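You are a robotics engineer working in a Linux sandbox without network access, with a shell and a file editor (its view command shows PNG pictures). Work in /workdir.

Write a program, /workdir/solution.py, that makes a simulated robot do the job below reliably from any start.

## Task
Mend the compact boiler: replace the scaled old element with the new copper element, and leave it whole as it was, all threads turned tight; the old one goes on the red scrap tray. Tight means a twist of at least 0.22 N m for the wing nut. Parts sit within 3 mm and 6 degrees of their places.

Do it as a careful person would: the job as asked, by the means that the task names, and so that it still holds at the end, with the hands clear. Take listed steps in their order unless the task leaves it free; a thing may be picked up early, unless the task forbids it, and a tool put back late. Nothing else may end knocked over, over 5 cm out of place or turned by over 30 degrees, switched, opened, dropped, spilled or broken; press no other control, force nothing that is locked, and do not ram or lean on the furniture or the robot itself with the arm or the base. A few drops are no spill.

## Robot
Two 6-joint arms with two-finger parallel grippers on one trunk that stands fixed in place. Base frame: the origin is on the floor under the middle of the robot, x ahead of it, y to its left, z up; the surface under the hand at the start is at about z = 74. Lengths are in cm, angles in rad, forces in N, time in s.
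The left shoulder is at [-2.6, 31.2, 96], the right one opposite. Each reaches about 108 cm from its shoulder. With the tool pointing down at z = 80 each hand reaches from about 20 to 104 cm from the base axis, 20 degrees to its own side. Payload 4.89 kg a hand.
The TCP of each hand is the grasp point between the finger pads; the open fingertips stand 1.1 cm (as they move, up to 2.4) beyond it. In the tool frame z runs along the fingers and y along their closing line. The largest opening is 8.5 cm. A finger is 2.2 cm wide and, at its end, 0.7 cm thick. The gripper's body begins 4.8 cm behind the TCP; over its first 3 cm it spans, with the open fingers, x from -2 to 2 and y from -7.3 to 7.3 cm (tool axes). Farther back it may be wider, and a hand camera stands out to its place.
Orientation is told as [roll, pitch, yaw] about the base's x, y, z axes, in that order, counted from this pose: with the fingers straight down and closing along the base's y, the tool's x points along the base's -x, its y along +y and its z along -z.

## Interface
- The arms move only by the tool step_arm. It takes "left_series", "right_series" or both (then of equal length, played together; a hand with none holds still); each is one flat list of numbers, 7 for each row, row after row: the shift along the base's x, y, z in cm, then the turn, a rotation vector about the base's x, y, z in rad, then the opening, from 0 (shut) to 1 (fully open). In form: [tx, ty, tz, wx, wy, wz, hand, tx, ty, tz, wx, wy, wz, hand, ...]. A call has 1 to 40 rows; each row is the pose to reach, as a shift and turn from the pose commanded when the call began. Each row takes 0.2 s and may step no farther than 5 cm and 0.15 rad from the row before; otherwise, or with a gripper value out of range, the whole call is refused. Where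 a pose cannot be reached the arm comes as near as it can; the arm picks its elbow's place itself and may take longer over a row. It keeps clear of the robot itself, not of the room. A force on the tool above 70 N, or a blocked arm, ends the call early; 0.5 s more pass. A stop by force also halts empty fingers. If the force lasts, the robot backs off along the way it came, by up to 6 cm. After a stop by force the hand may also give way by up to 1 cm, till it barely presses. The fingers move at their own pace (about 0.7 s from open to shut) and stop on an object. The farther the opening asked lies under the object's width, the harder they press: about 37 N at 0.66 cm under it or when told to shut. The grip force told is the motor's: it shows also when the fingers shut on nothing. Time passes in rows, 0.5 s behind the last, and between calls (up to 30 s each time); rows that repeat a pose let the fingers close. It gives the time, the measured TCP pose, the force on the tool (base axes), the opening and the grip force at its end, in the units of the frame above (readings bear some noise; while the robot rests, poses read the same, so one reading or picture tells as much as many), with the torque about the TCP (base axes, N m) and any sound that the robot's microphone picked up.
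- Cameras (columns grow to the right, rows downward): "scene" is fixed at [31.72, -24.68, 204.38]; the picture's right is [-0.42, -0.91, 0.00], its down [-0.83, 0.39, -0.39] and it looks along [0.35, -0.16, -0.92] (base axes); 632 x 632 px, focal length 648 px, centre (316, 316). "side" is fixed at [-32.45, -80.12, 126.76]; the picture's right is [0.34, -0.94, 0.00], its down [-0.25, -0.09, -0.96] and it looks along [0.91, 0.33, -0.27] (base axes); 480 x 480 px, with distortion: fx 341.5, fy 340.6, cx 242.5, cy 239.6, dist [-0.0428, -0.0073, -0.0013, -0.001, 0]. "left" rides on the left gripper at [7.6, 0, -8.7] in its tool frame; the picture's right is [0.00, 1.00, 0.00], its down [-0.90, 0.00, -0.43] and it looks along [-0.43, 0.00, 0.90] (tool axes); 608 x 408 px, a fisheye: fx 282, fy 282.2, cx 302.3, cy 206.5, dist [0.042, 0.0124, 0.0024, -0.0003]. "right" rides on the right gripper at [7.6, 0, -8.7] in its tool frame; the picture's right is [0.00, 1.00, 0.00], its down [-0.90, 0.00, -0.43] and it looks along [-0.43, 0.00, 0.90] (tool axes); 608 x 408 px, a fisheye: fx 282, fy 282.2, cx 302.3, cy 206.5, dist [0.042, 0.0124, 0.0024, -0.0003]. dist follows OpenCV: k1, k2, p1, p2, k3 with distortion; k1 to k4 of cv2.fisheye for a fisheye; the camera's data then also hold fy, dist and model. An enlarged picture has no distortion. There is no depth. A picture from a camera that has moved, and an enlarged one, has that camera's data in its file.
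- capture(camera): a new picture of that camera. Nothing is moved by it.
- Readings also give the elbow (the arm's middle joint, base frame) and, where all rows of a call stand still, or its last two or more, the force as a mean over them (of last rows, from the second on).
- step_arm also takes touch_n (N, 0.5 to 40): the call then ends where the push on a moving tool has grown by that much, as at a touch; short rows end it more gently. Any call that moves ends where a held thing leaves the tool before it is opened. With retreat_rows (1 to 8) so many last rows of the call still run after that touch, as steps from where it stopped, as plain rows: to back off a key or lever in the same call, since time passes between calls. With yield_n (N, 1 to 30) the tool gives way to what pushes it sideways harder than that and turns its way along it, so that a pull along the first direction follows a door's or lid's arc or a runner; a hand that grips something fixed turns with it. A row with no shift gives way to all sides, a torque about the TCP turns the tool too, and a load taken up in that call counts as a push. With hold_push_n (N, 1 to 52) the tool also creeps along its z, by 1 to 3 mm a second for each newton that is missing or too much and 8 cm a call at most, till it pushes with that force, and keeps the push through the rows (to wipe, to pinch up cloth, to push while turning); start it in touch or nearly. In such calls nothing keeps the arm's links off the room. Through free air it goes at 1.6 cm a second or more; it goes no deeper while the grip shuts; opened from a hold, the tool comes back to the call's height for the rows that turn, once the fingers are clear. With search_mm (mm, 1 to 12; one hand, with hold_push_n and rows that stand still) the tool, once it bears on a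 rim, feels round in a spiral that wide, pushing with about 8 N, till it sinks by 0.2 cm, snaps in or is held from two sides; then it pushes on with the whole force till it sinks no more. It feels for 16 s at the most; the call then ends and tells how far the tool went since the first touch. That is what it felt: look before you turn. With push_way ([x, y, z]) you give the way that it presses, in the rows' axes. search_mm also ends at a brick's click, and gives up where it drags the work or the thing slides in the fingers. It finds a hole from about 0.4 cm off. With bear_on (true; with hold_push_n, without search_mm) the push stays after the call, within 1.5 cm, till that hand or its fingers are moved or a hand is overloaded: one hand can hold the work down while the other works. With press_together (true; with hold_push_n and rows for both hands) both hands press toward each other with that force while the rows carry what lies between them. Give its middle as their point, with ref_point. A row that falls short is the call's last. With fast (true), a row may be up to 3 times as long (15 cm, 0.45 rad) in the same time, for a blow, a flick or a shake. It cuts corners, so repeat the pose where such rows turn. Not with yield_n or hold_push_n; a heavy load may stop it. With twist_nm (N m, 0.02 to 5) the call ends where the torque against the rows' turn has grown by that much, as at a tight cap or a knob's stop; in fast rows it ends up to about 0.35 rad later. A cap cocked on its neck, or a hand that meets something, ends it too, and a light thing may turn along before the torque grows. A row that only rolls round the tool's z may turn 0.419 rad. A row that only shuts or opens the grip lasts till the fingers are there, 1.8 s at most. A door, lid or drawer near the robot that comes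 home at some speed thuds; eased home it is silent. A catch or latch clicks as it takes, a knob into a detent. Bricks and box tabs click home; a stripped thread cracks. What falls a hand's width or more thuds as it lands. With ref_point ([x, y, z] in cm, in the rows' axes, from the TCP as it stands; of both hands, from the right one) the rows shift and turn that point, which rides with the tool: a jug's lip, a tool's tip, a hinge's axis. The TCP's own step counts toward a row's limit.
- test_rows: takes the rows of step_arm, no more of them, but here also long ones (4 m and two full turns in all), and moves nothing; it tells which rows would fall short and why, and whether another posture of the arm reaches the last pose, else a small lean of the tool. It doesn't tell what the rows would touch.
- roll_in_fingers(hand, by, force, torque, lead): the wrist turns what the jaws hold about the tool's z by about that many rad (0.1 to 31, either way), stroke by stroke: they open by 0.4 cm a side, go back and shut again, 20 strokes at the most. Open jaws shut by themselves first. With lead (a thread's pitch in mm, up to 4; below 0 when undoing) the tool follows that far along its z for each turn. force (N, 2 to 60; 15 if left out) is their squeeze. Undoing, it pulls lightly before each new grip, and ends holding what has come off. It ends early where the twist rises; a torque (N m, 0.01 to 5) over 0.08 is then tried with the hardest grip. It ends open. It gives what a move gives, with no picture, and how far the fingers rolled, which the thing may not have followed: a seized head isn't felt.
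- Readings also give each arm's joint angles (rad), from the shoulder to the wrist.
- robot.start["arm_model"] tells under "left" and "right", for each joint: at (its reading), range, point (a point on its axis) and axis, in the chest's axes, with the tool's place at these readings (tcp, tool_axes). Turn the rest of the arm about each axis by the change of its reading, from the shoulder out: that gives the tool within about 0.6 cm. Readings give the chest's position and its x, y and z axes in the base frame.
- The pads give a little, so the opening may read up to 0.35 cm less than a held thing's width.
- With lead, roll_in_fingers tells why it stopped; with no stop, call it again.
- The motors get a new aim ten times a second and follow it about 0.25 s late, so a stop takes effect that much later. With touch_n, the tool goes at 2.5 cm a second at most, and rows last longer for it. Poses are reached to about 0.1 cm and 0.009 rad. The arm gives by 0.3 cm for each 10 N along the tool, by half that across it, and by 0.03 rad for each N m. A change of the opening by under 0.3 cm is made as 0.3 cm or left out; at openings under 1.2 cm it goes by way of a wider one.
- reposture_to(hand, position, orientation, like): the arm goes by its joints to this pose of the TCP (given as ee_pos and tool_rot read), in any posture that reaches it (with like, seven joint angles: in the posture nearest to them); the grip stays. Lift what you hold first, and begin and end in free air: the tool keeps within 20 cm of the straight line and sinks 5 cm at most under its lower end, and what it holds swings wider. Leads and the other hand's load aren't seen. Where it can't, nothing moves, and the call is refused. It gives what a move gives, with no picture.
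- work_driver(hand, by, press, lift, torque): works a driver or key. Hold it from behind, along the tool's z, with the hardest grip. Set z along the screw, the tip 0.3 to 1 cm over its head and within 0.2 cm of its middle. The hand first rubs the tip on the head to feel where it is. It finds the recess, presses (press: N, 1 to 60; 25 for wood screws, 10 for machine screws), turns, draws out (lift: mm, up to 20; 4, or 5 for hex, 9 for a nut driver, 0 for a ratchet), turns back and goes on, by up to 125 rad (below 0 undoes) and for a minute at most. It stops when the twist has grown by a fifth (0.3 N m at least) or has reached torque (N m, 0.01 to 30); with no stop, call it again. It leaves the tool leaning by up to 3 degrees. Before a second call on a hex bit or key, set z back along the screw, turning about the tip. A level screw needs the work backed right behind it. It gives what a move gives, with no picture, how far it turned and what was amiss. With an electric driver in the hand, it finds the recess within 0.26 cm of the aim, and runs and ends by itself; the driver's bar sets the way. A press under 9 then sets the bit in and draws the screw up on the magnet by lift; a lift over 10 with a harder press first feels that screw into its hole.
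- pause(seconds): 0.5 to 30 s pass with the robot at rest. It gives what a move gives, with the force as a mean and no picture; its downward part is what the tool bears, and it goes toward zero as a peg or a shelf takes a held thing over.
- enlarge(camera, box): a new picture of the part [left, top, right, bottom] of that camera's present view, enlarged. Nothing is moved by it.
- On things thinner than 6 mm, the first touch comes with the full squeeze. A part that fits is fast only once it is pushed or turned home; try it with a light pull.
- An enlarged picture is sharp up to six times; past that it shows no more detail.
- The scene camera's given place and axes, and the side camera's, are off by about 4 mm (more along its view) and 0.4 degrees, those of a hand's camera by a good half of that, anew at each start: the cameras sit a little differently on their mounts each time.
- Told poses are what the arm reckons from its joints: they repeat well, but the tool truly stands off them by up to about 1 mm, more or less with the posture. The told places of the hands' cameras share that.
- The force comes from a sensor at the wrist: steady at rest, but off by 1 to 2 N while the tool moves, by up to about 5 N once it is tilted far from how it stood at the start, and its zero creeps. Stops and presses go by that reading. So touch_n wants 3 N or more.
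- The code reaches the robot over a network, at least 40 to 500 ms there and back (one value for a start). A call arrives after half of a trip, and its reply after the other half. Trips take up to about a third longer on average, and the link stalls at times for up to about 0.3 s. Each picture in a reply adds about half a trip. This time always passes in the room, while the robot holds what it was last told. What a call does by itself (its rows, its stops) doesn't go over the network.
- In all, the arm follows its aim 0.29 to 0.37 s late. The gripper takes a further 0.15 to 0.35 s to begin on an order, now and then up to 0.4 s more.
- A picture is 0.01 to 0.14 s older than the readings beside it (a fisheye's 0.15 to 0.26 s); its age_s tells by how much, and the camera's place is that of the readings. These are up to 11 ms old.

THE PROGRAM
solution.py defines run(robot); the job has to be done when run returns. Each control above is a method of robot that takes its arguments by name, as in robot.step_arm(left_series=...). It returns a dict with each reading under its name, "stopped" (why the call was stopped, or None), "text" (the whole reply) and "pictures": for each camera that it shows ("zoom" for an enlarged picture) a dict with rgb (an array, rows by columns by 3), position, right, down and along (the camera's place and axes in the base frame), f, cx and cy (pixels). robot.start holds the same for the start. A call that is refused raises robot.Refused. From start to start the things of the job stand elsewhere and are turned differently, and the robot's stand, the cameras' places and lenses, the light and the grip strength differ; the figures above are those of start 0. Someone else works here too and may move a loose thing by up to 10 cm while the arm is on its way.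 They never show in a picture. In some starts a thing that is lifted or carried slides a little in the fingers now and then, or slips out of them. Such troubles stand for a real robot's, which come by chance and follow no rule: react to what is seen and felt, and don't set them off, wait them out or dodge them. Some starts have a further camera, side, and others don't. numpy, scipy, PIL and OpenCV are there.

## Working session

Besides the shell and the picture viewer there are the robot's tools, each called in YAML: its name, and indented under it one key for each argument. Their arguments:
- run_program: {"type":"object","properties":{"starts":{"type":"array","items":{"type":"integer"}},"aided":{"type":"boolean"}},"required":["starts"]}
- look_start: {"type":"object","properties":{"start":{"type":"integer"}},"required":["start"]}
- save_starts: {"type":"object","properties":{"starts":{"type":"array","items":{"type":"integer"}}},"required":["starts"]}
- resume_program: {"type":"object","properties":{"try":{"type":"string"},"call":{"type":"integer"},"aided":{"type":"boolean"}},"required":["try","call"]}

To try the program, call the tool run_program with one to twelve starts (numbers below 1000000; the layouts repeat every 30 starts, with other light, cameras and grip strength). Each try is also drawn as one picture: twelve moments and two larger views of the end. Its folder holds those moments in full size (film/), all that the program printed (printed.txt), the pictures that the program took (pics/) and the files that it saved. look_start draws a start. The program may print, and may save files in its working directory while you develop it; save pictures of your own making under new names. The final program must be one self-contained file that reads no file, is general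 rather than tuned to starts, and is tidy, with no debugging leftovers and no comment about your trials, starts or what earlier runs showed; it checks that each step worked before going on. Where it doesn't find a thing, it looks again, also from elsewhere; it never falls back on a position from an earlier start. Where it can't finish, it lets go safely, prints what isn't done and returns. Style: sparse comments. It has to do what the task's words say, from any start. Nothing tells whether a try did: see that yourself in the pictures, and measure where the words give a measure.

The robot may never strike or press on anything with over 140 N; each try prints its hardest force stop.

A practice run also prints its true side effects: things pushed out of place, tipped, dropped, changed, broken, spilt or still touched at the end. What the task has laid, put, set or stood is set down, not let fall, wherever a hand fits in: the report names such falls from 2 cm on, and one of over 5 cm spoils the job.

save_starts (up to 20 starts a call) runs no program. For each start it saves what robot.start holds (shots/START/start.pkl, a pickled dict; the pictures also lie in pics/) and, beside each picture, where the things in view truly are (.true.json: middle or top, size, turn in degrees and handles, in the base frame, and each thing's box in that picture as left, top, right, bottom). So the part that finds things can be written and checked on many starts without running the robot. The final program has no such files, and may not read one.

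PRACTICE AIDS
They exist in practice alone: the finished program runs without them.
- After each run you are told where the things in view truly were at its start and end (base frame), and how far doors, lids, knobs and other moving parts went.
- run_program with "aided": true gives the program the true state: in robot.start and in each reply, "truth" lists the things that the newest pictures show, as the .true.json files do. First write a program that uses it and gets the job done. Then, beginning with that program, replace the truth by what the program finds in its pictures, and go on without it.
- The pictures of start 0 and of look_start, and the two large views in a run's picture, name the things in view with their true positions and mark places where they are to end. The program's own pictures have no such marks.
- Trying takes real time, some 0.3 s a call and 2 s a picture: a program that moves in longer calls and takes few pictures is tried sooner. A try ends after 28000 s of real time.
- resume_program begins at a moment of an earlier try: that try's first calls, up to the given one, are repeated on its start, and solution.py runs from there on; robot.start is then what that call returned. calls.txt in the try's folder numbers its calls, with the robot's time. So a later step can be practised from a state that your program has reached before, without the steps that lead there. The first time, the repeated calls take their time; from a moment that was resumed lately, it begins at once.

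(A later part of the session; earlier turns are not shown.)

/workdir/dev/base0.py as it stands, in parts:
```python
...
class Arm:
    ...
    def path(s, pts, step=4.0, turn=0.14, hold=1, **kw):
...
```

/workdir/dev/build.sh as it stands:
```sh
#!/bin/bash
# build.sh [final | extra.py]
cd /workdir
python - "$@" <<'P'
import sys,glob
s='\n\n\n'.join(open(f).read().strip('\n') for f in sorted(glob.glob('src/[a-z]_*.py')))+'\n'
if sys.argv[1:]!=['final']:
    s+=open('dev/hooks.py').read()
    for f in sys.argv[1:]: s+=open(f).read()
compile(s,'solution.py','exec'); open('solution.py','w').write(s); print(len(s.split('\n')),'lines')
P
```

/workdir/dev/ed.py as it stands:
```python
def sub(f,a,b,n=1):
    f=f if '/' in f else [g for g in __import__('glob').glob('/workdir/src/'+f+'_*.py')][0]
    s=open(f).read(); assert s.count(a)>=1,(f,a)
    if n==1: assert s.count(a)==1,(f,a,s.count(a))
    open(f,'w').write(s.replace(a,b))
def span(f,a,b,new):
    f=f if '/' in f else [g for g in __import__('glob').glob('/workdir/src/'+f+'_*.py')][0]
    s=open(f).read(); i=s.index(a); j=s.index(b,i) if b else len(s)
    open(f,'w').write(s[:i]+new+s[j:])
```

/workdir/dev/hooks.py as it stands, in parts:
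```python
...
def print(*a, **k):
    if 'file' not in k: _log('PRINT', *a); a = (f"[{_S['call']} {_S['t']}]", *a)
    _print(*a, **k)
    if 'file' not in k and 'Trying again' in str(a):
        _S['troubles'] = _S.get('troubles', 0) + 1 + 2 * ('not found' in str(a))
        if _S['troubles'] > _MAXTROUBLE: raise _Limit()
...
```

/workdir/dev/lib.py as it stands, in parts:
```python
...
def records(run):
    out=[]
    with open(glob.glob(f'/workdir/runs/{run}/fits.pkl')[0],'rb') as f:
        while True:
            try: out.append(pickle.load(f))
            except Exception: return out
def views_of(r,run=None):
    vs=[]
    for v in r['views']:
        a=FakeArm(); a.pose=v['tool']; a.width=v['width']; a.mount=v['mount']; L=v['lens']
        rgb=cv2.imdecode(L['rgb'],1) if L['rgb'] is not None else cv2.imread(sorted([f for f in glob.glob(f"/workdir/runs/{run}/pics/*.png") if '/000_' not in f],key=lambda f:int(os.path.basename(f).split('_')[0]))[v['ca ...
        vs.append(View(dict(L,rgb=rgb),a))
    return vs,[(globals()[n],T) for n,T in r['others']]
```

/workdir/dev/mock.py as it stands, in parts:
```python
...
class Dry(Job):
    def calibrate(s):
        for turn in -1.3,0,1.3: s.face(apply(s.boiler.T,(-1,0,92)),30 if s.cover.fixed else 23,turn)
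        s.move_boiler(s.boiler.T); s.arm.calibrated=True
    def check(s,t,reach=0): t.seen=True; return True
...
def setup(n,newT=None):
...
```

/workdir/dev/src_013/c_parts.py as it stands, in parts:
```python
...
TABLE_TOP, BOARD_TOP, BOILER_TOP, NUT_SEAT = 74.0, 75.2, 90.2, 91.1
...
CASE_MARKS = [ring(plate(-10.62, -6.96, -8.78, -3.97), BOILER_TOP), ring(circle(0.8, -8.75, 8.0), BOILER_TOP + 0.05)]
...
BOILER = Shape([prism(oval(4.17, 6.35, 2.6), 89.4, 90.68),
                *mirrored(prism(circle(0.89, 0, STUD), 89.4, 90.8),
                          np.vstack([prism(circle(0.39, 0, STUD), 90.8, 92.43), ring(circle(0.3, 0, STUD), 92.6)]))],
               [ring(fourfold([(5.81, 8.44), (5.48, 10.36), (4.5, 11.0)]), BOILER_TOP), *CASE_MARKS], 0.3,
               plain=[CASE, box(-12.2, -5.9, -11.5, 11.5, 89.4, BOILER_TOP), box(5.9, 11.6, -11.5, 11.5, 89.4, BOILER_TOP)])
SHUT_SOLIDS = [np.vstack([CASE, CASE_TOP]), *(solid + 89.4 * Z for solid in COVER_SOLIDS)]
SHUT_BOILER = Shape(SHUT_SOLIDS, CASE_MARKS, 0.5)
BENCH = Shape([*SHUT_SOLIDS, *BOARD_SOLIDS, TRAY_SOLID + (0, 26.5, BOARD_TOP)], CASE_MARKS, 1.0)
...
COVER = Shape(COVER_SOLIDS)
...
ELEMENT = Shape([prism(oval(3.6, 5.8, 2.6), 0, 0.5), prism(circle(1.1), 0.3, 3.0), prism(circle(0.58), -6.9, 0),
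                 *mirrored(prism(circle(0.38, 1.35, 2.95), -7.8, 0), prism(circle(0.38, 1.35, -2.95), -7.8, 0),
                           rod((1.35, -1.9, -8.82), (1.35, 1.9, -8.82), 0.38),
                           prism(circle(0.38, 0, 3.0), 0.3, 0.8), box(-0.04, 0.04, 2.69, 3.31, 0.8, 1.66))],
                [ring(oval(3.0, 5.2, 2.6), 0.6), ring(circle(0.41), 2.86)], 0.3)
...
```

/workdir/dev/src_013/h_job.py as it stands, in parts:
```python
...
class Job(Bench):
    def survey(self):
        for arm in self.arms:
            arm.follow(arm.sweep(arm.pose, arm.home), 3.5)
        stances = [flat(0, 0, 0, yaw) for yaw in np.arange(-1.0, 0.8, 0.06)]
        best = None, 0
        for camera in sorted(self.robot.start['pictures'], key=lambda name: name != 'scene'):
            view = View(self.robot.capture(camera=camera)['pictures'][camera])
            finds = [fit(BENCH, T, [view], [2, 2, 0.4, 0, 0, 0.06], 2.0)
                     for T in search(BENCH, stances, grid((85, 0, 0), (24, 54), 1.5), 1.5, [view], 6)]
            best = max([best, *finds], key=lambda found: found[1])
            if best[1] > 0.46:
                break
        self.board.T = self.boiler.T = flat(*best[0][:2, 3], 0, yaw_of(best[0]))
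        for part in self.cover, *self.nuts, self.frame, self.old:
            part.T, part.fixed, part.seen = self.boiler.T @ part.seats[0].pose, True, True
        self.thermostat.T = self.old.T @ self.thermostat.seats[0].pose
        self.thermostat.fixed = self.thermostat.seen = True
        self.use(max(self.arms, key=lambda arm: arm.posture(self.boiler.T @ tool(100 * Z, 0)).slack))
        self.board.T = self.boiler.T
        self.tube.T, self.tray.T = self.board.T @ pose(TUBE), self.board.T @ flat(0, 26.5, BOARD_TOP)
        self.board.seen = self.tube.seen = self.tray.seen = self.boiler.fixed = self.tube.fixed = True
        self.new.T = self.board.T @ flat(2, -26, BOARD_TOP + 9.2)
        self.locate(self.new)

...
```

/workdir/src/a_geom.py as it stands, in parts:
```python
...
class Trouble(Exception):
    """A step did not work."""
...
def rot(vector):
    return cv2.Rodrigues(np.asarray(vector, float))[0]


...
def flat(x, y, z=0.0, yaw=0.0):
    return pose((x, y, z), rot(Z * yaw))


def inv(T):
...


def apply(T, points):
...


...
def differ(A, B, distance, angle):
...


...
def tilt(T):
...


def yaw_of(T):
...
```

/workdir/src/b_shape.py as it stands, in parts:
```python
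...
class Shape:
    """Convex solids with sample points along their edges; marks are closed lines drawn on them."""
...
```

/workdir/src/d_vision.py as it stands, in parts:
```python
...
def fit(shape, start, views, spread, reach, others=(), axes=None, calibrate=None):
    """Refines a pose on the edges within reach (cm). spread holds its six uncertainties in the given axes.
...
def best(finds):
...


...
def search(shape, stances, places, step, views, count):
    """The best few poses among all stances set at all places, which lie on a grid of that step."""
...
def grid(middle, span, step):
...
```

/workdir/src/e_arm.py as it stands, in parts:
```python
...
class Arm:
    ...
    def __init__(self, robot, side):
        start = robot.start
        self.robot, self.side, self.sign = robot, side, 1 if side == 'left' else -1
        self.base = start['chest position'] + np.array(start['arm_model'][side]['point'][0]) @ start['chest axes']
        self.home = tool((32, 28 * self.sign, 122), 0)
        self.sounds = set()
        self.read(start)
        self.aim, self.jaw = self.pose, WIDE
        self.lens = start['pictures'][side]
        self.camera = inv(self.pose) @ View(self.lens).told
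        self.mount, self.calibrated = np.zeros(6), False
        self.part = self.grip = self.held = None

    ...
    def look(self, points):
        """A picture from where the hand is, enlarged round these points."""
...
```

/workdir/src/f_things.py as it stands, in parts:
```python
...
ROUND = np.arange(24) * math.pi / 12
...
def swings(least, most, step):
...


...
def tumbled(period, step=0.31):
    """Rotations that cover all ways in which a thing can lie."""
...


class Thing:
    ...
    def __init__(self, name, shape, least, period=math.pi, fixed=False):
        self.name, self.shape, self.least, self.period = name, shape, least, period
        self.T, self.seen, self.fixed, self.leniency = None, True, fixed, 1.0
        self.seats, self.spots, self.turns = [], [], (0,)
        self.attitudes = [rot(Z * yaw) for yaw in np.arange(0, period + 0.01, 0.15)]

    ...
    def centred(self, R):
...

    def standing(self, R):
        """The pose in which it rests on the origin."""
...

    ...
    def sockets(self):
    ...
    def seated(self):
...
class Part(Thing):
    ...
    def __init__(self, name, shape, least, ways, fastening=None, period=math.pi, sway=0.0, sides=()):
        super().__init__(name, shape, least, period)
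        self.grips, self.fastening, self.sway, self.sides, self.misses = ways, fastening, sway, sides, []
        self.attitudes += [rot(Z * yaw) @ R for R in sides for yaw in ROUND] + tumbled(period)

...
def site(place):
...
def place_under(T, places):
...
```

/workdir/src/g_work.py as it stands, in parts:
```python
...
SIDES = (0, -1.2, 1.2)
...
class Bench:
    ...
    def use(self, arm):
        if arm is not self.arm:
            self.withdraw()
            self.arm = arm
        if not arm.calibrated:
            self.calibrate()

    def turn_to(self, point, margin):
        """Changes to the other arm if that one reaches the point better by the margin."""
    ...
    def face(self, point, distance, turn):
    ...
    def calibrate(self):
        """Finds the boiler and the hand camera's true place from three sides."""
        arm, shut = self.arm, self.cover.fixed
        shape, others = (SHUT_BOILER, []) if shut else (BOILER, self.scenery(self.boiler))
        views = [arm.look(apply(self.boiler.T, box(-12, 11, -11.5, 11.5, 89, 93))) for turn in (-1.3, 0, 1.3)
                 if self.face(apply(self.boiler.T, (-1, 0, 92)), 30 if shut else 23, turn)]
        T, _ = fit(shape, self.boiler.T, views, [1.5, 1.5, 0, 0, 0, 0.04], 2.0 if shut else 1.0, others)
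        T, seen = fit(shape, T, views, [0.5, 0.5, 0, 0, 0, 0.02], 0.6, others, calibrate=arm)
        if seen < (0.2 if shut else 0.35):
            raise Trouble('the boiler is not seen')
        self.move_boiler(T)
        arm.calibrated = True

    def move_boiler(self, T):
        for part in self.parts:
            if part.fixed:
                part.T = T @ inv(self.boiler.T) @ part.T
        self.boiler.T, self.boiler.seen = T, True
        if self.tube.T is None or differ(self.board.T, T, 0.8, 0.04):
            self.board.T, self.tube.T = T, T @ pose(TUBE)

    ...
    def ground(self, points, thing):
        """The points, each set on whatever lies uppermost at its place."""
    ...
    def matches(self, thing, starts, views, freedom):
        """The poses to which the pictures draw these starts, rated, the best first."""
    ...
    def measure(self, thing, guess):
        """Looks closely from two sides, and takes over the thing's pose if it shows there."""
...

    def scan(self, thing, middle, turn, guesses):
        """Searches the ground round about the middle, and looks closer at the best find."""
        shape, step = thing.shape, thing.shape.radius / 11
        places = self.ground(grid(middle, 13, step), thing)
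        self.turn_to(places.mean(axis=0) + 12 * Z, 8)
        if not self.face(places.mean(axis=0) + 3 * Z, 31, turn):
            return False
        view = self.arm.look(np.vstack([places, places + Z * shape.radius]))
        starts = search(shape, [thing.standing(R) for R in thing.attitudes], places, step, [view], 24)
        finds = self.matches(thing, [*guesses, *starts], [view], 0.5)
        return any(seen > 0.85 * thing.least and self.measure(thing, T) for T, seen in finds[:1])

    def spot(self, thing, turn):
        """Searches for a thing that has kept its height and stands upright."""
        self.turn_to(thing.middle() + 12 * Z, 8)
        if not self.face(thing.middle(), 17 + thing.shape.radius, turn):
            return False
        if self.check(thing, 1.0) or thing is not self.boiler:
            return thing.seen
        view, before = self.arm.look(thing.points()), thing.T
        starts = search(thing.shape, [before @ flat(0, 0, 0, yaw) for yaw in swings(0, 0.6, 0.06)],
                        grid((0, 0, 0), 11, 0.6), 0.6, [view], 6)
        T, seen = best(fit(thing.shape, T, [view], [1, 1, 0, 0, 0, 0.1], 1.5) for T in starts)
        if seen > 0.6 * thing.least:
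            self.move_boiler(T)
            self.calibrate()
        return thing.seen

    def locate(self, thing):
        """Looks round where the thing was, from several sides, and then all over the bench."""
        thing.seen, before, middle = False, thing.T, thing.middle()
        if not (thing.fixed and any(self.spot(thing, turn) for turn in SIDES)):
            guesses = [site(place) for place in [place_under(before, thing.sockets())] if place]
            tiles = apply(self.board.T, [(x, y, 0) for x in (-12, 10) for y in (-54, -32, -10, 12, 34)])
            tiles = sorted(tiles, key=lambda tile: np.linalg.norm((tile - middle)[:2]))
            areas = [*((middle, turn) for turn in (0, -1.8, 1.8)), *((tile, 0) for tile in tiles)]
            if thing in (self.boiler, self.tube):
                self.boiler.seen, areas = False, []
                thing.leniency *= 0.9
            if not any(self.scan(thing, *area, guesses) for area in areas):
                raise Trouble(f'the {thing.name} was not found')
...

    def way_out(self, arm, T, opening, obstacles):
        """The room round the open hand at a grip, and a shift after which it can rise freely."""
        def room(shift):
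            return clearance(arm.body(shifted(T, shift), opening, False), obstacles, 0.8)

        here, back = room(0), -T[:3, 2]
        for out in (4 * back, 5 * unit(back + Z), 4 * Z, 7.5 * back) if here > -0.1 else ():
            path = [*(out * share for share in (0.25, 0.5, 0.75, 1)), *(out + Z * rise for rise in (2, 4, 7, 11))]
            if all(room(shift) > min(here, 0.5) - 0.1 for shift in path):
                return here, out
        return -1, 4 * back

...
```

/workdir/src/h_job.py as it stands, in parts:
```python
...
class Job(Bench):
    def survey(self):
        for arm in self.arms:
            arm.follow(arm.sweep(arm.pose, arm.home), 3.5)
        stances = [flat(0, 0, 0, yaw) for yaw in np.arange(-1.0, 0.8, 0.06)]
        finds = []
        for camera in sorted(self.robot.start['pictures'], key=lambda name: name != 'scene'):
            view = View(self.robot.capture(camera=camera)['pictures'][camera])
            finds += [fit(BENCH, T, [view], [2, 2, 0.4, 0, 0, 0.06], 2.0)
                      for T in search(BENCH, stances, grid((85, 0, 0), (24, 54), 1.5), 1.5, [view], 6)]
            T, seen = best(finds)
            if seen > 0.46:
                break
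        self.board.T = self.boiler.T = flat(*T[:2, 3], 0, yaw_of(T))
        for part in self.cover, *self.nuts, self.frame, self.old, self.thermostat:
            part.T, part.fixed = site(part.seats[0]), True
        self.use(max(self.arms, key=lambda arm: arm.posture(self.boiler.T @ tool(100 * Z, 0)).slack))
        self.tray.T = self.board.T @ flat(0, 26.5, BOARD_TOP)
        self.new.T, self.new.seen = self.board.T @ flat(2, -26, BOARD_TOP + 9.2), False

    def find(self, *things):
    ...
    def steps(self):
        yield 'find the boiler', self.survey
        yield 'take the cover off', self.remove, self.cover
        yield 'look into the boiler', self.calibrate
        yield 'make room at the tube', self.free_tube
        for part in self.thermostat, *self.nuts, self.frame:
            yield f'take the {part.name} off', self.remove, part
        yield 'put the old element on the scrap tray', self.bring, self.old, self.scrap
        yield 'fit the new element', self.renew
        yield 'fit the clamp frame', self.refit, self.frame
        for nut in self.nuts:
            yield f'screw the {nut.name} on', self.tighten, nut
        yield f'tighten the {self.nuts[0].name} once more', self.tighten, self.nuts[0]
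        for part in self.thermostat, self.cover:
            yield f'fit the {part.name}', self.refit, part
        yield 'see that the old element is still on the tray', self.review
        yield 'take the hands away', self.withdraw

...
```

View /tmp/a.png

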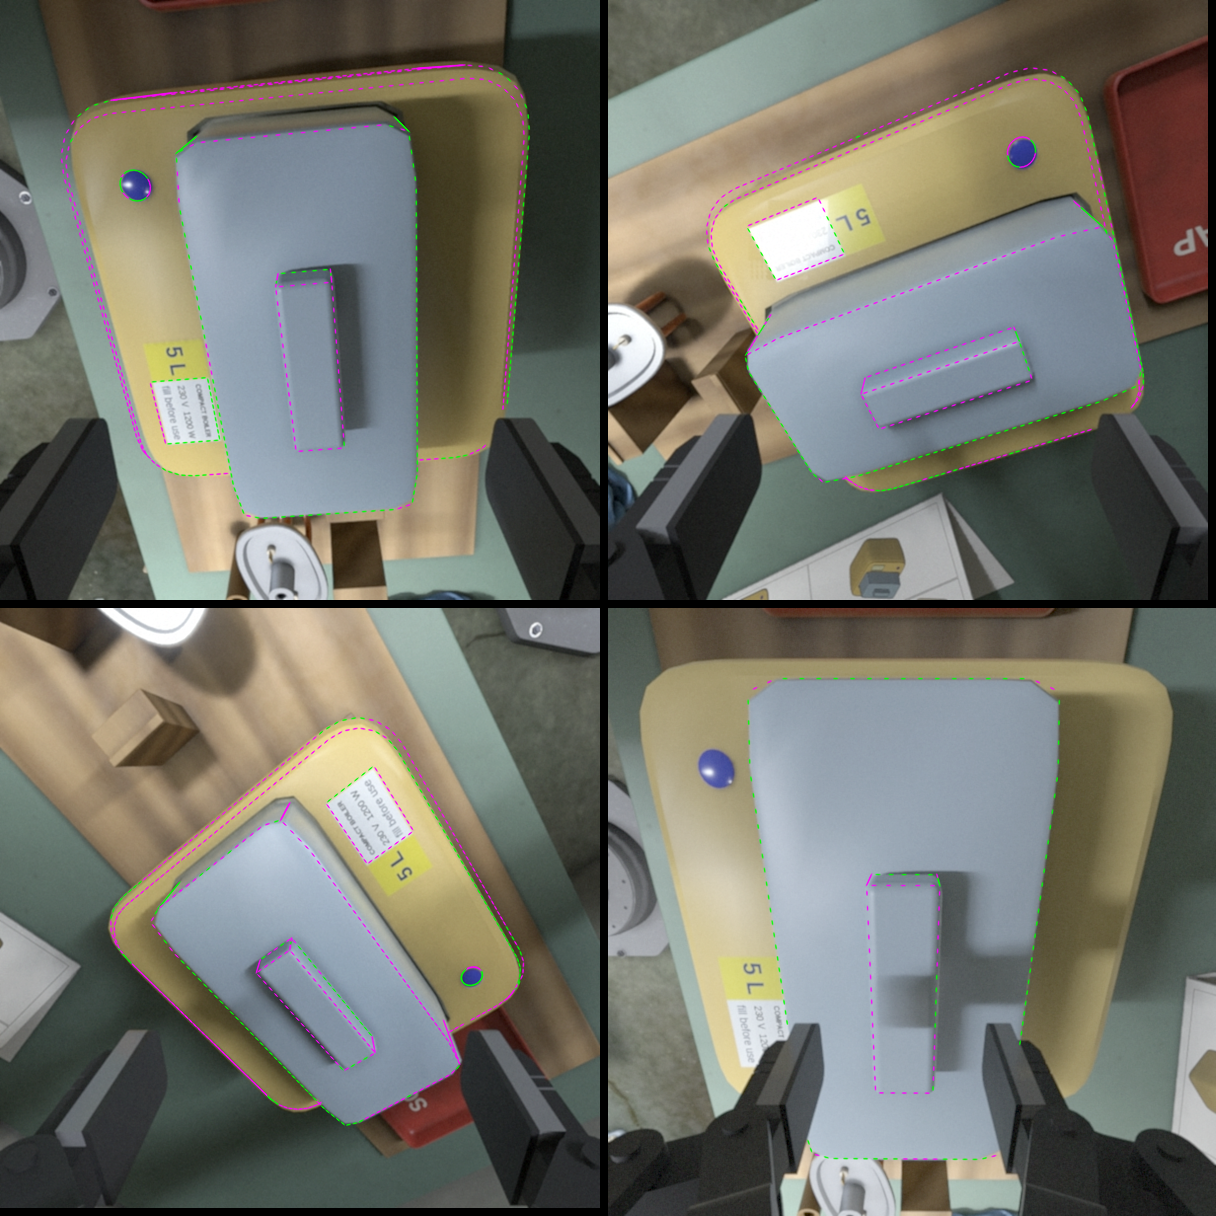

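```bash
cd /workdir && ls runs/014_start0/pics | wc -l; ls runs/013_start0 runs/013_start0/pics | head -20; cat > /tmp/v3.py <<'E'
import sys,time; sys.path.insert(0,'dev')
from lib import *
S2=Shape(SHUT_SOLIDS[1:],CASE_MARKS,0.4,plain=SHUT_SOLIDS[:1])
for run in ('015_start31','015_start34'):
    R=records(run); C=[r for r in R if r['kind']=='calibrate']; true=C[1]['T']; r=C[0]
    vs,oth=views_of(r,run); arm=vs[0].arm
    for v in vs: v.arm=arm
    for off in (flat(0,0),flat(1.5,1,0,0.03),flat(-1.5,1.5,0,-0.03),flat(0,-2.5),flat(2.5,0)):
        arm.mount=np.zeros(6)
        T,_=fit(S2,true@off,vs,[1.5,1.5,0,0,0,0.04],2.0); T,s=fit(S2,T,vs,[.5,.5,0,0,0,0.02],0.6,calibrate=arm)
        k=np.array([1,1,1,100,100,100])
        print(run,round(s,2),(inv(true)@T)[:2,3],round(math.degrees(yaw_of(inv(true)@T)),2),arm.mount*k,C[1]['views'][0]['mount']*k)
    c=[x for x in R if x['name']=='cover'][0]; v2,o2=views_of(c,run); v2[0].arm.mount=arm.mount.copy()
    Tc,s=fit(COVER,T@flat(0,0,89.4),v2,[.6,.6,0,0,0,.15],.6,o2); print('    cover',round(s,2),(inv(true)@Tc)[:2,3])
E
python /tmp/v3.py
```

```text
300
runs/013_start0:
calls.txt
film.png
fits.pkl
log.txt
printed.txt
solution.py
015_start31 0.54 [-0.082 -0.023] 0.13 [-0.406  0.303  0.019  0.109  0.343 -0.144] [-0.253  0.274  0.003 -0.075  0.013 -0.096]
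015_start31 0.09 [1.73  0.912] 7.77 [-0.023  0.015  0.141  0.229  0.144  0.026] [-0.253  0.274  0.003 -0.075  0.013 -0.096]
015_start31 0.54 [-0.081 -0.02 ] 0.11 [-0.422  0.292  0.013  0.055  0.395 -0.138] [-0.253  0.274  0.003 -0.075  0.013 -0.096]
015_start31 0.3 [-0.106 -1.58 ] 0.16 [-0.33   0.315  0.148  0.214 -0.041 -0.155] [-0.253  0.274  0.003 -0.075  0.013 -0.096]
015_start31 0.18 [ 2.979 -0.36 ] 0.15 [-0.134  0.112  0.191  0.944 -0.354 -0.001] [-0.253  0.274  0.003 -0.075  0.013 -0.096]
    cover 0.19 [ 3.109 -0.303]
015_start34 0.52 [-0.066 -0.017] 0.17 [-0.309  0.307  0.155  0.623  0.481 -0.124] [-0.118  0.215  0.095  0.01   0.101 -0.064]
015_start34 0.51 [-0.049  0.013] 0.44 [-0.408  0.344  0.064  0.835  0.905 -0.461] [-0.118  0.215  0.095  0.01   0.101 -0.064]
015_start34 0.52 [-0.073 -0.034] -0.05 [-0.27   0.347  0.171  0.67   0.36   0.201] [-0.118  0.215  0.095  0.01   0.101 -0.064]
015_start34 0.29 [-0.06  -1.685] 0.27 [-0.259  0.434  0.208  1.172  0.231 -0.238] [-0.118  0.215  0.095  0.01   0.101 -0.064]
015_start34 0.15 [ 3.214 -0.097] 2.18 [-0.215 -0.102 -0.029  0.08   0.108  0.004] [-0.118  0.215  0.095  0.01   0.101 -0.064]
    cover 0.3 [ 3.289 -0.007]ls: cannot access 'runs/013_start0/pics': No such file or directory
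```

```bash
cd /workdir && cat > /tmp/e.py <<'E'
from ed import *
sub('c',"SHUT_BOILER = Shape(SHUT_SOLIDS, CASE_MARKS, 0.5)","SHUT_BOILER = Shape(SHUT_SOLIDS[1:], CASE_MARKS, 0.4, plain=SHUT_SOLIDS[:1])")
sub('e',"self.mount, self.calibrated = np.zeros(6), False","self.mount, self.gauges = np.zeros(6), set()")
sub('g',"""        if not arm.calibrated:
            self.calibrate()""","""        if BOILER not in arm.gauges and not (arm.gauges and self.cover.fixed):
            self.calibrate()""")
span('g',"        T, _ = fit(shape, self.boiler.T, views, [1.5","    def move_boiler",'''        stances = [self.boiler.centred(rot(Z * (yaw_of(self.boiler.T) + yaw))) for yaw in swings(0, 0.6, 0.04)]
        starts = search(shape, stances, grid(self.boiler.middle(), 11, 0.3), 0.6, views, 6)
        T, _ = best(fit(shape, T, views, [1, 1, 0, 0, 0, 0.04], 1.0, others) for T in [self.boiler.T, *starts])
        T, seen = fit(shape, T, views, [0.5, 0.5, 0, 0, 0, 0.02], 0.6, others, calibrate=arm)
        if seen < 0.33:
            raise Trouble('the boiler is not seen')
        self.move_boiler(T)
        arm.gauges.add(shape)

''')
span('g',"    def scan(self","    def way_out",'''    def scan(self, thing, middle, turn, guesses):
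        """Searches the ground round about the middle, and looks closer at the best find."""
        shape, step = thing.shape, thing.shape.radius / 11
        places, fine = (self.ground(grid(middle, 13, size), thing) for size in (step, max(step / 2.5, 0.2)))
        self.turn_to(places.mean(axis=0) + 12 * Z, 8)
        if not self.face(places.mean(axis=0) + 3 * Z, 31, turn):
            return False
        view = self.arm.look(np.vstack([places, places + Z * shape.radius]))
        starts = [T for attitudes, ground, count in ((thing.usual, fine, 9), (thing.attitudes, places, 21))
                  for T in search(shape, [thing.standing(R) for R in attitudes], ground, step, [view], count)]
        finds = self.matches(thing, [*guesses, *starts], [view], 0.5)
        return any(seen > 0.85 * thing.least and self.measure(thing, T) for T, seen in finds[:1])

    def spot(self, thing, turn):
        """Looks whether a thing is still where it was."""
        self.turn_to(thing.middle() + 12 * Z, 8)
        return self.face(thing.middle(), 17 + thing.shape.radius, turn) and self.check(thing, 1.0)

    def comb(self, thing):
        """Looks round where a loose thing was, from several sides, and then all over the bench."""
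        middle = thing.middle()
        guesses = [thing.T, *(site(place) for place in [place_under(thing.T, thing.sockets())] if place)]
        tiles = apply(self.board.T, [(x, y, 0) for x in (-12, 10) for y in (-54, -32, -10, 12, 34)])
        tiles = sorted(tiles, key=lambda tile: np.linalg.norm((tile - middle)[:2]))
        for area in [*((middle, turn) for turn in (0, -1.8, 1.8)), *((tile, 0) for tile in tiles)]:
            if self.scan(thing, *area, guesses):
                thing.fixed = thing.seated()
                break

    def locate(self, thing):
        thing.seen, before = False, thing.T
        if thing in (self.boiler, self.tube):
            self.calibrate()
        if not (thing.seen or thing.fixed and any(self.spot(thing, turn) for turn in SIDES) or thing is self.tube):
            self.comb(thing)
        if not differ(before, thing.T, 0.5, 0.1):
            thing.leniency = max(0.6, 0.85 * thing.leniency)
        if not thing.seen:
            raise Trouble(f'the {thing.name} was not found')

''')
sub('f',"        self.attitudes = [rot(Z * yaw) for yaw in np.arange(0, period + 0.01, 0.15)]","        self.attitudes = self.usual = [rot(Z * yaw) for yaw in np.arange(0, period + 0.01, 0.12)]")
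sub('f',"        self.attitudes += [rot(Z * yaw) @ R for R in sides for yaw in ROUND] + tumbled(period)",
"""        self.usual = self.usual + [rot(Z * yaw) @ R for R in sides if tilt(R) for yaw in np.arange(0, 2 * math.pi, 0.16)]
        self.attitudes = self.usual + tumbled(period)""")
sub('h',"self.new.T, self.new.seen = self.board.T @ flat(2, -26, BOARD_TOP + 9.2), False","self.new.T = self.board.T @ flat(2, -26, BOARD_TOP + 9.2)")
sub('h',"yield 'look into the boiler', self.calibrate","yield 'find the new element', self.locate, self.new")
sub('/workdir/dev/mock.py',"s.arm.calibrated=True","s.arm.gauges.add(SHUT_BOILER if s.cover.fixed else BOILER)")
E
PYTHONPATH=dev python /tmp/e.py && cat > /tmp/v2.py <<'E'
import sys,time; sys.path.insert(0,'dev')
import lib
from lib import *
S,F=lib.search,lib.fit
import mock
rng=np.random.default_rng(0)
for run,calls,n in (('015_start31',(11,150),1),('015_start34',(11,13),4)):
    R=records(run)
    good=[r for r in R if r['kind']=='measure'][-1]['T']
    for r in R:
        if r['call'] in calls and r['name']=='new element':
            j,B=mock.setup(n); lib.search,lib.fit=S,F; j.board.T=j.boiler.T=r['board']; j.tray.T=r['board']@flat(0,26.5,BOARD_TOP)
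            thing=j.new; shape=ELEMENT; step=shape.radius/11
            vs,oth=views_of(r,run)
            for k in range(4):
                mid=apply(r['board'],(2,-26,81))+rng.uniform(-1,1,3); t=time.time()
                out=[]
                for att,size,c in (thing.usual,step/2.5,9),(thing.attitudes,step,21):
                    st=search(shape,[thing.standing(R_) for R_ in att],j.ground(grid(mid,13,size),thing),step,vs,c)
                    out.append([i for i,T in enumerate(st) if np.linalg.norm(apply(T-good,shape.middle))<1.2 and tilt(T)<0.4])
                print(run,r['call'],out,round(time.time()-t,1))
E
python /tmp/v2.py
```

```text
015_start31 11 [[0, 3], [0]] 3.5
015_start31 11 [[0, 1], []] 2.5
015_start31 11 [[0, 2], [2]] 2.0
015_start31 11 [[0, 7], [13]] 2.0
015_start31 150 [[0, 6, 7], [3]] 1.8
015_start31 150 [[0, 3, 4], [4]] 2.3
015_start31 150 [[0, 5, 7], [3, 18]] 1.8
015_start31 150 [[0, 4, 6], [2]] 1.9
015_start34 11 [[0, 4], [2]] 1.7
015_start34 11 [[0, 3], [2, 4]] 2.0
015_start34 11 [[0, 1], [4, 6, 8]] 1.8
015_start34 11 [[0, 3], [0, 6]] 2.0
015_start34 13 [[0, 1, 5], [1, 3, 6, 11]] 2.4
015_start34 13 [[0, 1], [0, 2, 9, 13]] 1.8
015_start34 13 [[0, 1], [1, 5, 6, 14]] 1.7
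015_start34 13 [[0, 1], [0, 2, 3, 13]] 1.7
```

```bash
cd /workdir && cat > /tmp/v3.py <<'E'
import sys,time; sys.path.insert(0,'dev')
import lib
from lib import *
S,F=lib.search,lib.fit
import mock
k=np.array([1,1,1,100,100,100])
for run,n in (('015_start31',1),('015_start34',4)):
    R=records(run); C=[r for r in R if r['kind']=='calibrate']; true=C[1]['T']
    for r,shut in (C[0],True),(C[1],False):
        vs,oth=views_of(r,run)
        for off in (flat(0,0),flat(1.5,1,0,0.03),flat(0,-2.5),flat(5.5,6,0,0.3)):
            j,B=mock.setup(n); j.survey(); lib.search,lib.fit=S,F; arm=j.arm; j.move_boiler(true@off)
            if not shut: j.cover.fixed=False; j.cover.T=true@flat(-16,24,75.2)
            for v in vs: v.arm=arm
            it=iter(vs); arm.look=lambda p:next(it); j.face=lambda *a:True; t=time.time()
            try: Bench.calibrate(j)
            except Trouble as e: print(e)
            T=j.boiler.T
            print(run,shut,(inv(true)@T)[:2,3],round(math.degrees(yaw_of(inv(true)@T)),2),arm.mount*k,round(time.time()-t,1))
E
python /tmp/v3.py; python dev/mock.py 0 2 13 | grep -v "pick lean"
```

```text
015_start31 True [-0.082 -0.023] 0.13 [-0.406  0.303  0.019  0.108  0.343 -0.144] 1.0
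015_start31 True [-0.082 -0.023] 0.13 [-0.406  0.303  0.019  0.108  0.343 -0.144] 0.8
015_start31 True [-0.082 -0.023] 0.13 [-0.406  0.303  0.019  0.108  0.343 -0.144] 0.9
015_start31 True [-0.082 -0.023] 0.13 [-0.406  0.303  0.019  0.109  0.343 -0.145] 0.9
015_start31 False [-0.001 -0.   ] 0.01 [-0.25   0.275  0.004 -0.065  0.003 -0.11 ] 2.5
015_start31 False [ 0.001 -0.001] 0.03 [-0.251  0.287  0.006 -0.017  0.006 -0.13 ] 2.4
015_start31 False [-0.001 -0.002] 0.03 [-0.246  0.286  0.006 -0.011 -0.013 -0.133] 2.0
015_start31 False [ 0.068 -0.086] -0.39 [-0.068  0.11   0.062 -0.473 -0.712  0.058] 2.3
015_start34 True [-0.066 -0.017] 0.17 [-0.309  0.306  0.155  0.623  0.483 -0.124] 1.0
015_start34 True [-0.066 -0.017] 0.17 [-0.308  0.307  0.155  0.625  0.478 -0.123] 0.8
015_start34 True [-0.066 -0.017] 0.17 [-0.308  0.307  0.155  0.624  0.48  -0.124] 0.9
015_start34 True [-0.066 -0.017] 0.17 [-0.309  0.307  0.155  0.623  0.481 -0.124] 0.8
015_start34 False [ 0. -0.] -0.0 [-0.118  0.215  0.095  0.008  0.1   -0.058] 2.5
015_start34 False [0.001 0.   ] 0.01 [-0.108  0.217  0.103  0.016  0.064 -0.058] 2.3
015_start34 False [-0.002 -0.002] 0.01 [-0.104  0.218  0.101  0.037  0.046 -0.073] 2.3
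015_start34 False [-0.002 -0.002] 0.0 [-0.113  0.226  0.093  0.048  0.101 -0.024] 2.3
layout 0 new at [  9.892 -27.377  84.4  ]
   ok sim 548s cpu 3.5s
layout 2 new at [ 11.    -27.5    84.393]
   ok sim 678s cpu 4.0s
layout 13 new at [ -7.645 -28.715  84.4  ]
   ok sim 571s cpu 8.4s
```

```bash
cd /workdir && dev/build.sh
```

```text
1649 lines
```

run_program:
  starts: [7,13,32]
  aided: true

```text
start 7: the program ran to its end; ended at 722 s after 217 calls; force stops 0; side effects: none; picture: runs/016_start7/film.png
truly, at the start (base frame, cm): new copper element middle [99.4, -6.6, 81.2], turned -134.0 degrees; service cover middle [86.6, 20.3, 93.6], turned -85.0 degrees; red scrap tray top [84.2, 46.7, 75.6], turned -85.0 degrees; scrap tray middle [84.2, 46.7, 76.7], turned -85.0 degrees
truly, at the end (base frame, cm): oval gasket middle [86.6, 20.3, 90.0], turned -85.0 degrees; new copper element middle [106.1, -13.2, 77.3], turned -131.0 degrees; clamp frame middle [78.5, 11.0, 90.9], turned -85.0 degrees; wing nut middle [77.3, 24.8, 91.2], turned 6.0 degrees; wing nut middle [77.8, 21.4, 91.2], turned 6.0 degrees; stem thermostat middle [79.3, -13.5, 80.6], turned -100.0 degrees; service cover middle [68.5, 42.6, 79.4], turned 95.0 degrees; scaled old element middle [84.3, 46.6, 81.6], turned -25.0 degrees; blue t-shirt middle [102.4, -33.2, 78.4], its own corners (two of the hem, then the upper outer ends) [[93.2, -34.9, 74.3], [103.3, -31.2, 74.2], [95.6, -46.8, 75.2], [95.1, -27.9, 74.1]], the middle of its top edge [113.7, -35.4, 74.4], 12% lying open; compact boiler leaflet middle [131.2, -18.9, 87.3], turned -86.0 degrees; compact boiler middle [87.5, 20.3, 83.9], turned -85.0 degrees; repair board middle [85.4, 20.2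, 79.7], turned -85.0 degrees
[160 483.3] Trying again: the new element slipped out of the fingers.
[168 512.7] Trying again: no hand can move the new element.
[175 543.6] Trying again: no hand can move the new element.
[182 574.6] Trying again: no hand can move the new element.
[189 605.4] Trying again: no hand can move the new element.
[196 633.6] Trying again: no hand can move the new element.
[203 662.5] Trying again: no hand can move the new element.
[210 691.2] Trying again: no hand can move the new element.
[217 722.0] Trying again: no hand can move the new element.
dev limit

start 13: the program ran to its end; ended at 1249 s after 462 calls; force stops 0; side effects: none; picture: runs/016_start13/film.png
truly, at the start (base frame, cm): new copper element middle [66.0, -40.3, 81.2], turned -90.0 degrees; service cover middle [87.7, -20.0, 93.6], turned -122.0 degrees; red scrap tray top [101.8, 2.4, 75.6], turned -122.0 degrees
truly, at the end (base frame, cm): new copper element middle [87.5, -20.0, 87.1], turned -122.0 degrees; service cover middle [87.6, -20.0, 93.6], turned -122.0 degrees; scaled old element middle [98.8, 2.3, 81.6], turned -123.0 degrees; red scrap tray top [101.8, 2.4, 75.6], turned -122.0 degrees
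[272 713.1] Trying again: the right wing nut slipped out of the fingers.
[456 1226.2] Trying again: the scrap tray was not found.
[462 1248.7] The boiler is mended.

start 32: the program ran to its end; ended at 341 s after 104 calls; force stops 0; side effects: none; picture: runs/016_start32/film.png
truly, at the start (base frame, cm): new copper element middle [88.9, -29.5, 79.2], turned -2.0 degrees; service cover middle [82.7, -0.9, 93.6], turned -103.0 degrees; red scrap tray top [88.9, 24.8, 75.6], turned -103.0 degrees
truly, at the end (base frame, cm): oval gasket middle [82.8, -1.0, 90.0], turned -103.0 degrees; new copper element middle [88.9, -29.5, 79.2], turned -2.0 degrees; clamp frame middle [82.8, -1.0, 91.5], turned -103.0 degrees; wing nut middle [75.4, 6.2, 91.2], turned -14.0 degrees; wing nut middle [80.9, -8.5, 92.2], turned -103.0 degrees; stem thermostat middle [65.1, -30.6, 80.6], turned -118.0 degrees; service cover middle [72.9, 26.2, 79.4], turned 77.0 degrees; scaled old element middle [82.8, -1.0, 87.1], turned -103.0 degrees; red scrap tray top [88.9, 24.8, 75.6], turned -103.0 degrees
[101 330.5] Stopped: row 1 steps farther than a row can; nothing moved. Not done: take the right wing nut off; take the clamp frame off; put the old element on the scrap tray; fit the new element; fit the clamp frame; screw the left wing nut on; screw the right wing nut on; tighten the left wing nut once more; fit the thermostat; fit the cover; see that the old element is still on the tray; take the hands away.
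```

```bash
cd /workdir; tail -n 22 runs/016_start32/log.txt | cut -c1-250; echo; awk '$2>=150 && $2<=176 || /^\[ ?1[5-7][0-9] /' runs/016_start7/log.txt | head -50 | cut -c1-290
```

```text
[  88  300.4]    l n=29  p=[-0.08  7.75 94.78] r=[0.   0.   0.02] f=[ 0.1 -0.3 -1. ] tz=-0.01 w=1.47 g=42.8 
[  89  302.2]    l n=5 {'touch_n': 5} p=[-0.09  7.78 95.53] r=[0.   0.   0.02] f=[ 0.1  0.2 -1. ] tz=-0.01 w=1.47 g=43.1 
[  90  304.0]    l n=5  p=[-0.07  7.75 97.49] r=[0.   0.01 0.02] f=[ 0.  -0.1 -0.9] tz=-0.01 w=1.47 g=42.7 
[  90  304.0] >> put ('boiler', array([-8.8,  5.3, 90.2]), 0.0)
[  90  304.0] >> lower ('boiler', array([-8.8,  5.3, 90.2]), 0.0)
[  91  306.6]    l n=9  p=[-8.89  5.31 95.26] r=[-0.   -0.   -0.24] f=[ 0.2  0.1 -0.1] tz=0.0 w=1.47 g=42.8 
[  92  306.6] check_grip left wing nut: seen 0.82 at [-8.87  5.37 92.7 ] yaw -90.4 moved [0.03 0.06 0.04] ERR [-0.01  0.   -0.04] yaw -0.1 tilt 0.3/1 
[  93  306.6] check boiler: seen 0.64 at [-0.07 -0.07  0.  ] yaw -0.3 moved [ 0.   -0.04  0.  ] ERR [-1.34  0.21  0.3 ] yaw -1.0 tilt 0.0/0 
[  94  309.1]    l n=4 {'touch_n': 5} p=[-8.84  5.21 93.75] r=[-0.   -0.   -0.24] f=[ 0.1  0.  -0.9] tz=0.01 w=1.47 g=43.1 
[  95  311.3]    l n=8 {'touch_n': 3.5} p=[-8.83  5.2  92.75] r=[ 0.    0.01 -0.24] f=[ 0.1 -0.4  0.5] tz=0.02 w=1.47 g=42.9 stopped in row 7 (left hand): the force on the tool changed by as much as was asked
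[  95  311.3] << lower True height -0.01 ERR [ 0.01 -0.01  0.05] yaw -0.1 tilt 0.3/0
[  96  312.5]    l n=1  p=[-8.83  5.21 92.75] r=[ 0.    0.01 -0.24] f=[ 0.5 -0.3 -0.1] tz=0.01 w=2.79 g=0.1 
[  97  315.1]    l n=6 {'touch_n': 10} p=[-8.84  5.21 96.7 ] r=[ 0.    0.01 -0.24] f=[ 0.2 -0.2 -0.7] tz=-0.01 w=2.79 g=0.0 
[  98  315.1] check left wing nut: seen 0.84 at [-8.87  5.24 90.2 ] yaw -90.4 moved [-0.05 -0.02  0.  ] ERR [-0.04 -0.03  0.06] yaw -0.0 tilt 0.0/0 
[  98  315.1] >> unscrew right wing nut
[  99  322.7]    l n=30  p=[-56.15  16.19 121.99] r=[0. 0. 0.] f=[ 0.6  0.3 -0.3] tz=0.01 w=8.52 g=0.1 
[ 100  330.5]    r n=31  p=[-0.12 -7.88 97.72] r=[ 0.   -0.   -1.02] f=[ 0.6 -0.3  0.5] tz=0.02 w=2.85 g=0.1 
[ 101  330.5] check right wing nut: seen 0.85 at [ 0.12 -7.81 91.1 ] yaw -0.3 moved [0.24 0.   0.  ] ERR [ 0.11 -0.13 -0.05] yaw -1.0 tilt 0.0/0 
[ 101  330.5] PRINT Stopped: row 1 steps farther than a row can; nothing moved. Not done: take the right wing nut off; take the clamp frame off; put the old element on the scrap tray; fit the new element; fit the clamp frame; screw the left wing nut 
[ 101  330.5] >> let_go
[ 102  334.0]    r n=6 {'touch_n': 10} p=[ -0.13  -7.89 101.7 ] r=[ 0.   -0.   -1.02] f=[ 0.  -0.2 -0.8] tz=0.02 w=2.85 g=0.0 
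[ 103  340.7]    r n=29  p=[-42.92 -38.13 121.96] r=[-0.  0.  0.] f=[ 0.2 -0.2  0.1] tz=0.02 w=8.49 g=0.1 

[ 151  462.7]    r n=16  p=[ -4.05  -4.82 102.89] r=[-0.39 -0.1   1.98] f=[-0.9  0.2  0.4] tz=-0.03 w=8.52 g=0.0 
[ 152  462.7] calibrate boiler: seen 0.69 at [ 0.07 -0.07  0.  ] yaw -0.0 moved [-0.02 -0.06  0.  ] ERR [-1.16 -0.11  0.3 ] yaw 0.2 tilt 0.0/0 [ 0.16  0.08 -0.07 -0.02 -0.21 -0.12]
[ 152  462.7] >> pick new element (2.16, 0.15)
[ 153  473.1]    r n=29  p=[  7.38 -27.    91.08] r=[ 0.01 -0.6  -0.24] f=[-1.2  0.2 -0.2] tz=0.02 w=3.64 g=0.1 
[ 154  473.1] check new element: seen 0.35 at [ 10.39 -28.07  84.39] yaw -49.1 moved [ 0.08 -0.08  0.  ] ERR [-0.04 -0.14  0.1 ] yaw 0.1 tilt 0.0/1 
[ 155  474.8]    r n=2  p=[  8.3  -27.34  89.73] r=[-0.   -0.6  -0.24] f=[-1.3  0.4  0.1] tz=0.01 w=3.64 g=0.1 
[ 156  476.4]    r n=4 {'touch_n': 6} p=[  9.23 -27.61  88.4 ] r=[ 0.   -0.6  -0.25] f=[-1.6  0.1 -0.7] tz=0.04 w=3.64 g=0.0 
[ 157  477.6]    r n=2 {'touch_n': 6} p=[  9.56 -27.86  87.77] r=[ 0.   -0.6  -0.25] f=[-1.   0.2 -0.3] tz=0.01 w=3.64 g=0.1 
[ 158  479.0]    r n=1  p=[  9.58 -27.84  87.82] r=[-0.   -0.6  -0.24] f=[-1.   0.5 -0.2] tz=0.03 w=2.2 g=42.7 
[ 159  481.6]    r n=9  p=[  9.63 -27.84  90.75] r=[-0.01 -0.6  -0.24] f=[-1.5  0.5 -4. ] tz=0.0 w=2.16 g=42.8 
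[ 159  481.6] >> put ('boiler', array([ 0. ,  0. , 90.2]), 0.0)
[ 159  481.6] >> lower ('boiler', array([ 0. ,  0. , 90.2]), 0.0)
[ 160  483.3]    r n=21  p=[  9.6  -27.86 102.45] r=[ 0.01 -0.61 -0.25] f=[-1.4  0.4 -1.4] tz=0.01 w=0.0 g=32.5 stopped in row 5 (right hand): the held thing left the tool; the commanded pose is now the measured one
[ 160  483.3] PRINT Trying again: the new element slipped out of the fingers.
[ 161  484.9]    r n=1  p=[  9.6  -27.86 102.48] r=[ 0.01 -0.61 -0.25] f=[-1.4  0.3 -1. ] tz=0.01 w=2.8 g=0.1 
[ 162  487.6]    r n=6 {'touch_n': 10} p=[  7.37 -27.08 105.66] r=[ 0.01 -0.61 -0.25] f=[-1.3  0.5 -1. ] tz=-0.02 w=2.8 g=0.0 
[ 162  487.6] >> locate new element
[ 163  492.6]    r n=17  p=[  1.37 -30.72  95.92] r=[ 0.   -0.2   0.36] f=[-0.3  0.   0.3] tz=0.02 w=8.48 g=0.1 
[ 164  492.6] scan new element cpu 7 0.55 [ 16.45 -35.18  77.42] t1.50 | 0.54 [ 16.34 -35.16  77.51] t1.51 | 0.54 [ 16.34 -35.16  77.51] t1.51 | 0.54 [ 16.31 -35.16  77.54] t1.52 ERR [ 0.04 -0.06  0.12] yaw -0.3 tilt 86.0/86
[ 165  506.7]    r n=19  p=[ -2.25 -32.35  92.15] r=[ 0.62 -0.35 -0.83] f=[-1.7  0.8  0.2] tz=-0.11 w=8.48 g=0.1 
[ 167  512.7]    r n=24  p=[ 10.48 -39.82  91.66] r=[-0.27 -0.17  1.3 ] f=[-0.9  0.2  0.2] tz=-0.02 w=8.48 g=0.1 
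[ 168  512.7] measure new element cpu 5 0.48 [ 16.33 -35.22  77.54] t1.50 | 0.48 [ 16.33 -35.22  77.54] t1.50 | 0.48 [ 16.33 -35.22  77.54] t1.50 | 0.07 [ 17.86 -34.84  77.17] t2.39 ERR [-0.07 -0.11  0.24] yaw 1.0 tilt 86.0/86
[ 168  512.7] PRINT Trying again: no hand can move the new element.
[ 169  522.1]    r n=5 {'touch_n': 10} p=[  9.31 -40.04  95.44] r=[-0.27 -0.17  1.3 ] f=[-0.9  0.4 -0.4] tz=-0.04 w=8.48 g=0.0 
[ 169  522.1] >> locate new element
[ 170  525.6]    r n=13  p=[  5.18 -37.29  94.11] r=[ 0.01 -0.3   0.28] f=[-0.7  0.   0.6] tz=0.0 w=8.48 g=0.0 
[ 171  525.6] scan new element cpu 7 0.54 [ 16.49 -35.19  77.38] t1.48 | 0.37 [ 16.31 -35.18  77.77] t1.38 | 0.34 [ 16.75 -34.79  77.7 ] t1.38 | 0.34 [ 17.77 -34.49  77.09] t1.35 ERR [ 0.09 -0.07  0.08] yaw 1.9 tilt 84.8/86
[ 172  538.3]    r n=13  p=[  9.26 -33.15  91.64] r=[ 0.26 -0.17 -0.74] f=[-0.8  0.1  0.2] tz=-0.01 w=8.48 g=0.1 
[ 174  543.6]    r n=21  p=[ 10.59 -39.77  91.61] r=[-0.27 -0.16  1.3 ] f=[-0.5  0.5 -0.3] tz=-0.01 w=8.48 g=0.0 
[ 175  543.6] measure new element cpu 4 0.46 [ 16.4  -35.17  77.5 ] t1.50 | 0.46 [ 16.4  -35.17  77.5 ] t1.50 | 0.36 [ 16.4  -35.17  77.41] t1.50 | 0.05 [ 16.25 -35.74  76.57] t2.26 ERR [-0.01 -0.05  0.2 ] yaw 1.5 tilt 86.1/86
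[ 175  543.6] PRINT Trying again: no hand can move the new element.
[ 176  552.9]    r n=5 {'touch_n': 10} p=[  9.41 -40.01  95.4 ] r=[-0.27 -0.16  1.3 ] f=[-0.4  0.3 -0.7] tz=-0.01 w=8.48 g=0.0 
[ 176  552.9] >> locate new element
[ 177  556.4]    r n=13  p=[  5.34 -37.33  94.16] r=[-0.   -0.3   0.28] f=[-1.2  0.1  0.5] tz=0.0 w=8.48 g=0.0 
[ 178  556.4] scan new element cpu 7 0.53 [ 16.54 -35.2   77.34] t1.49 | 0.36 [ 17.09 -35.09  77.27] t1.32 | 0.34 [ 17.03 -34.79  77.43] t1.39 | 0.33 [ 17.62 -34.5   77.14] t1.37 ERR [ 0.13 -0.08  0.04] yaw 0.6 tilt 85.2/86
[ 179  569.3]    r n=13  p=[  9.25 -33.09  91.48] r=[ 0.27 -0.17 -0.74] f=[-0.6  0.2  0.1] tz=-0.01 w=8.48 g=0.0 
```

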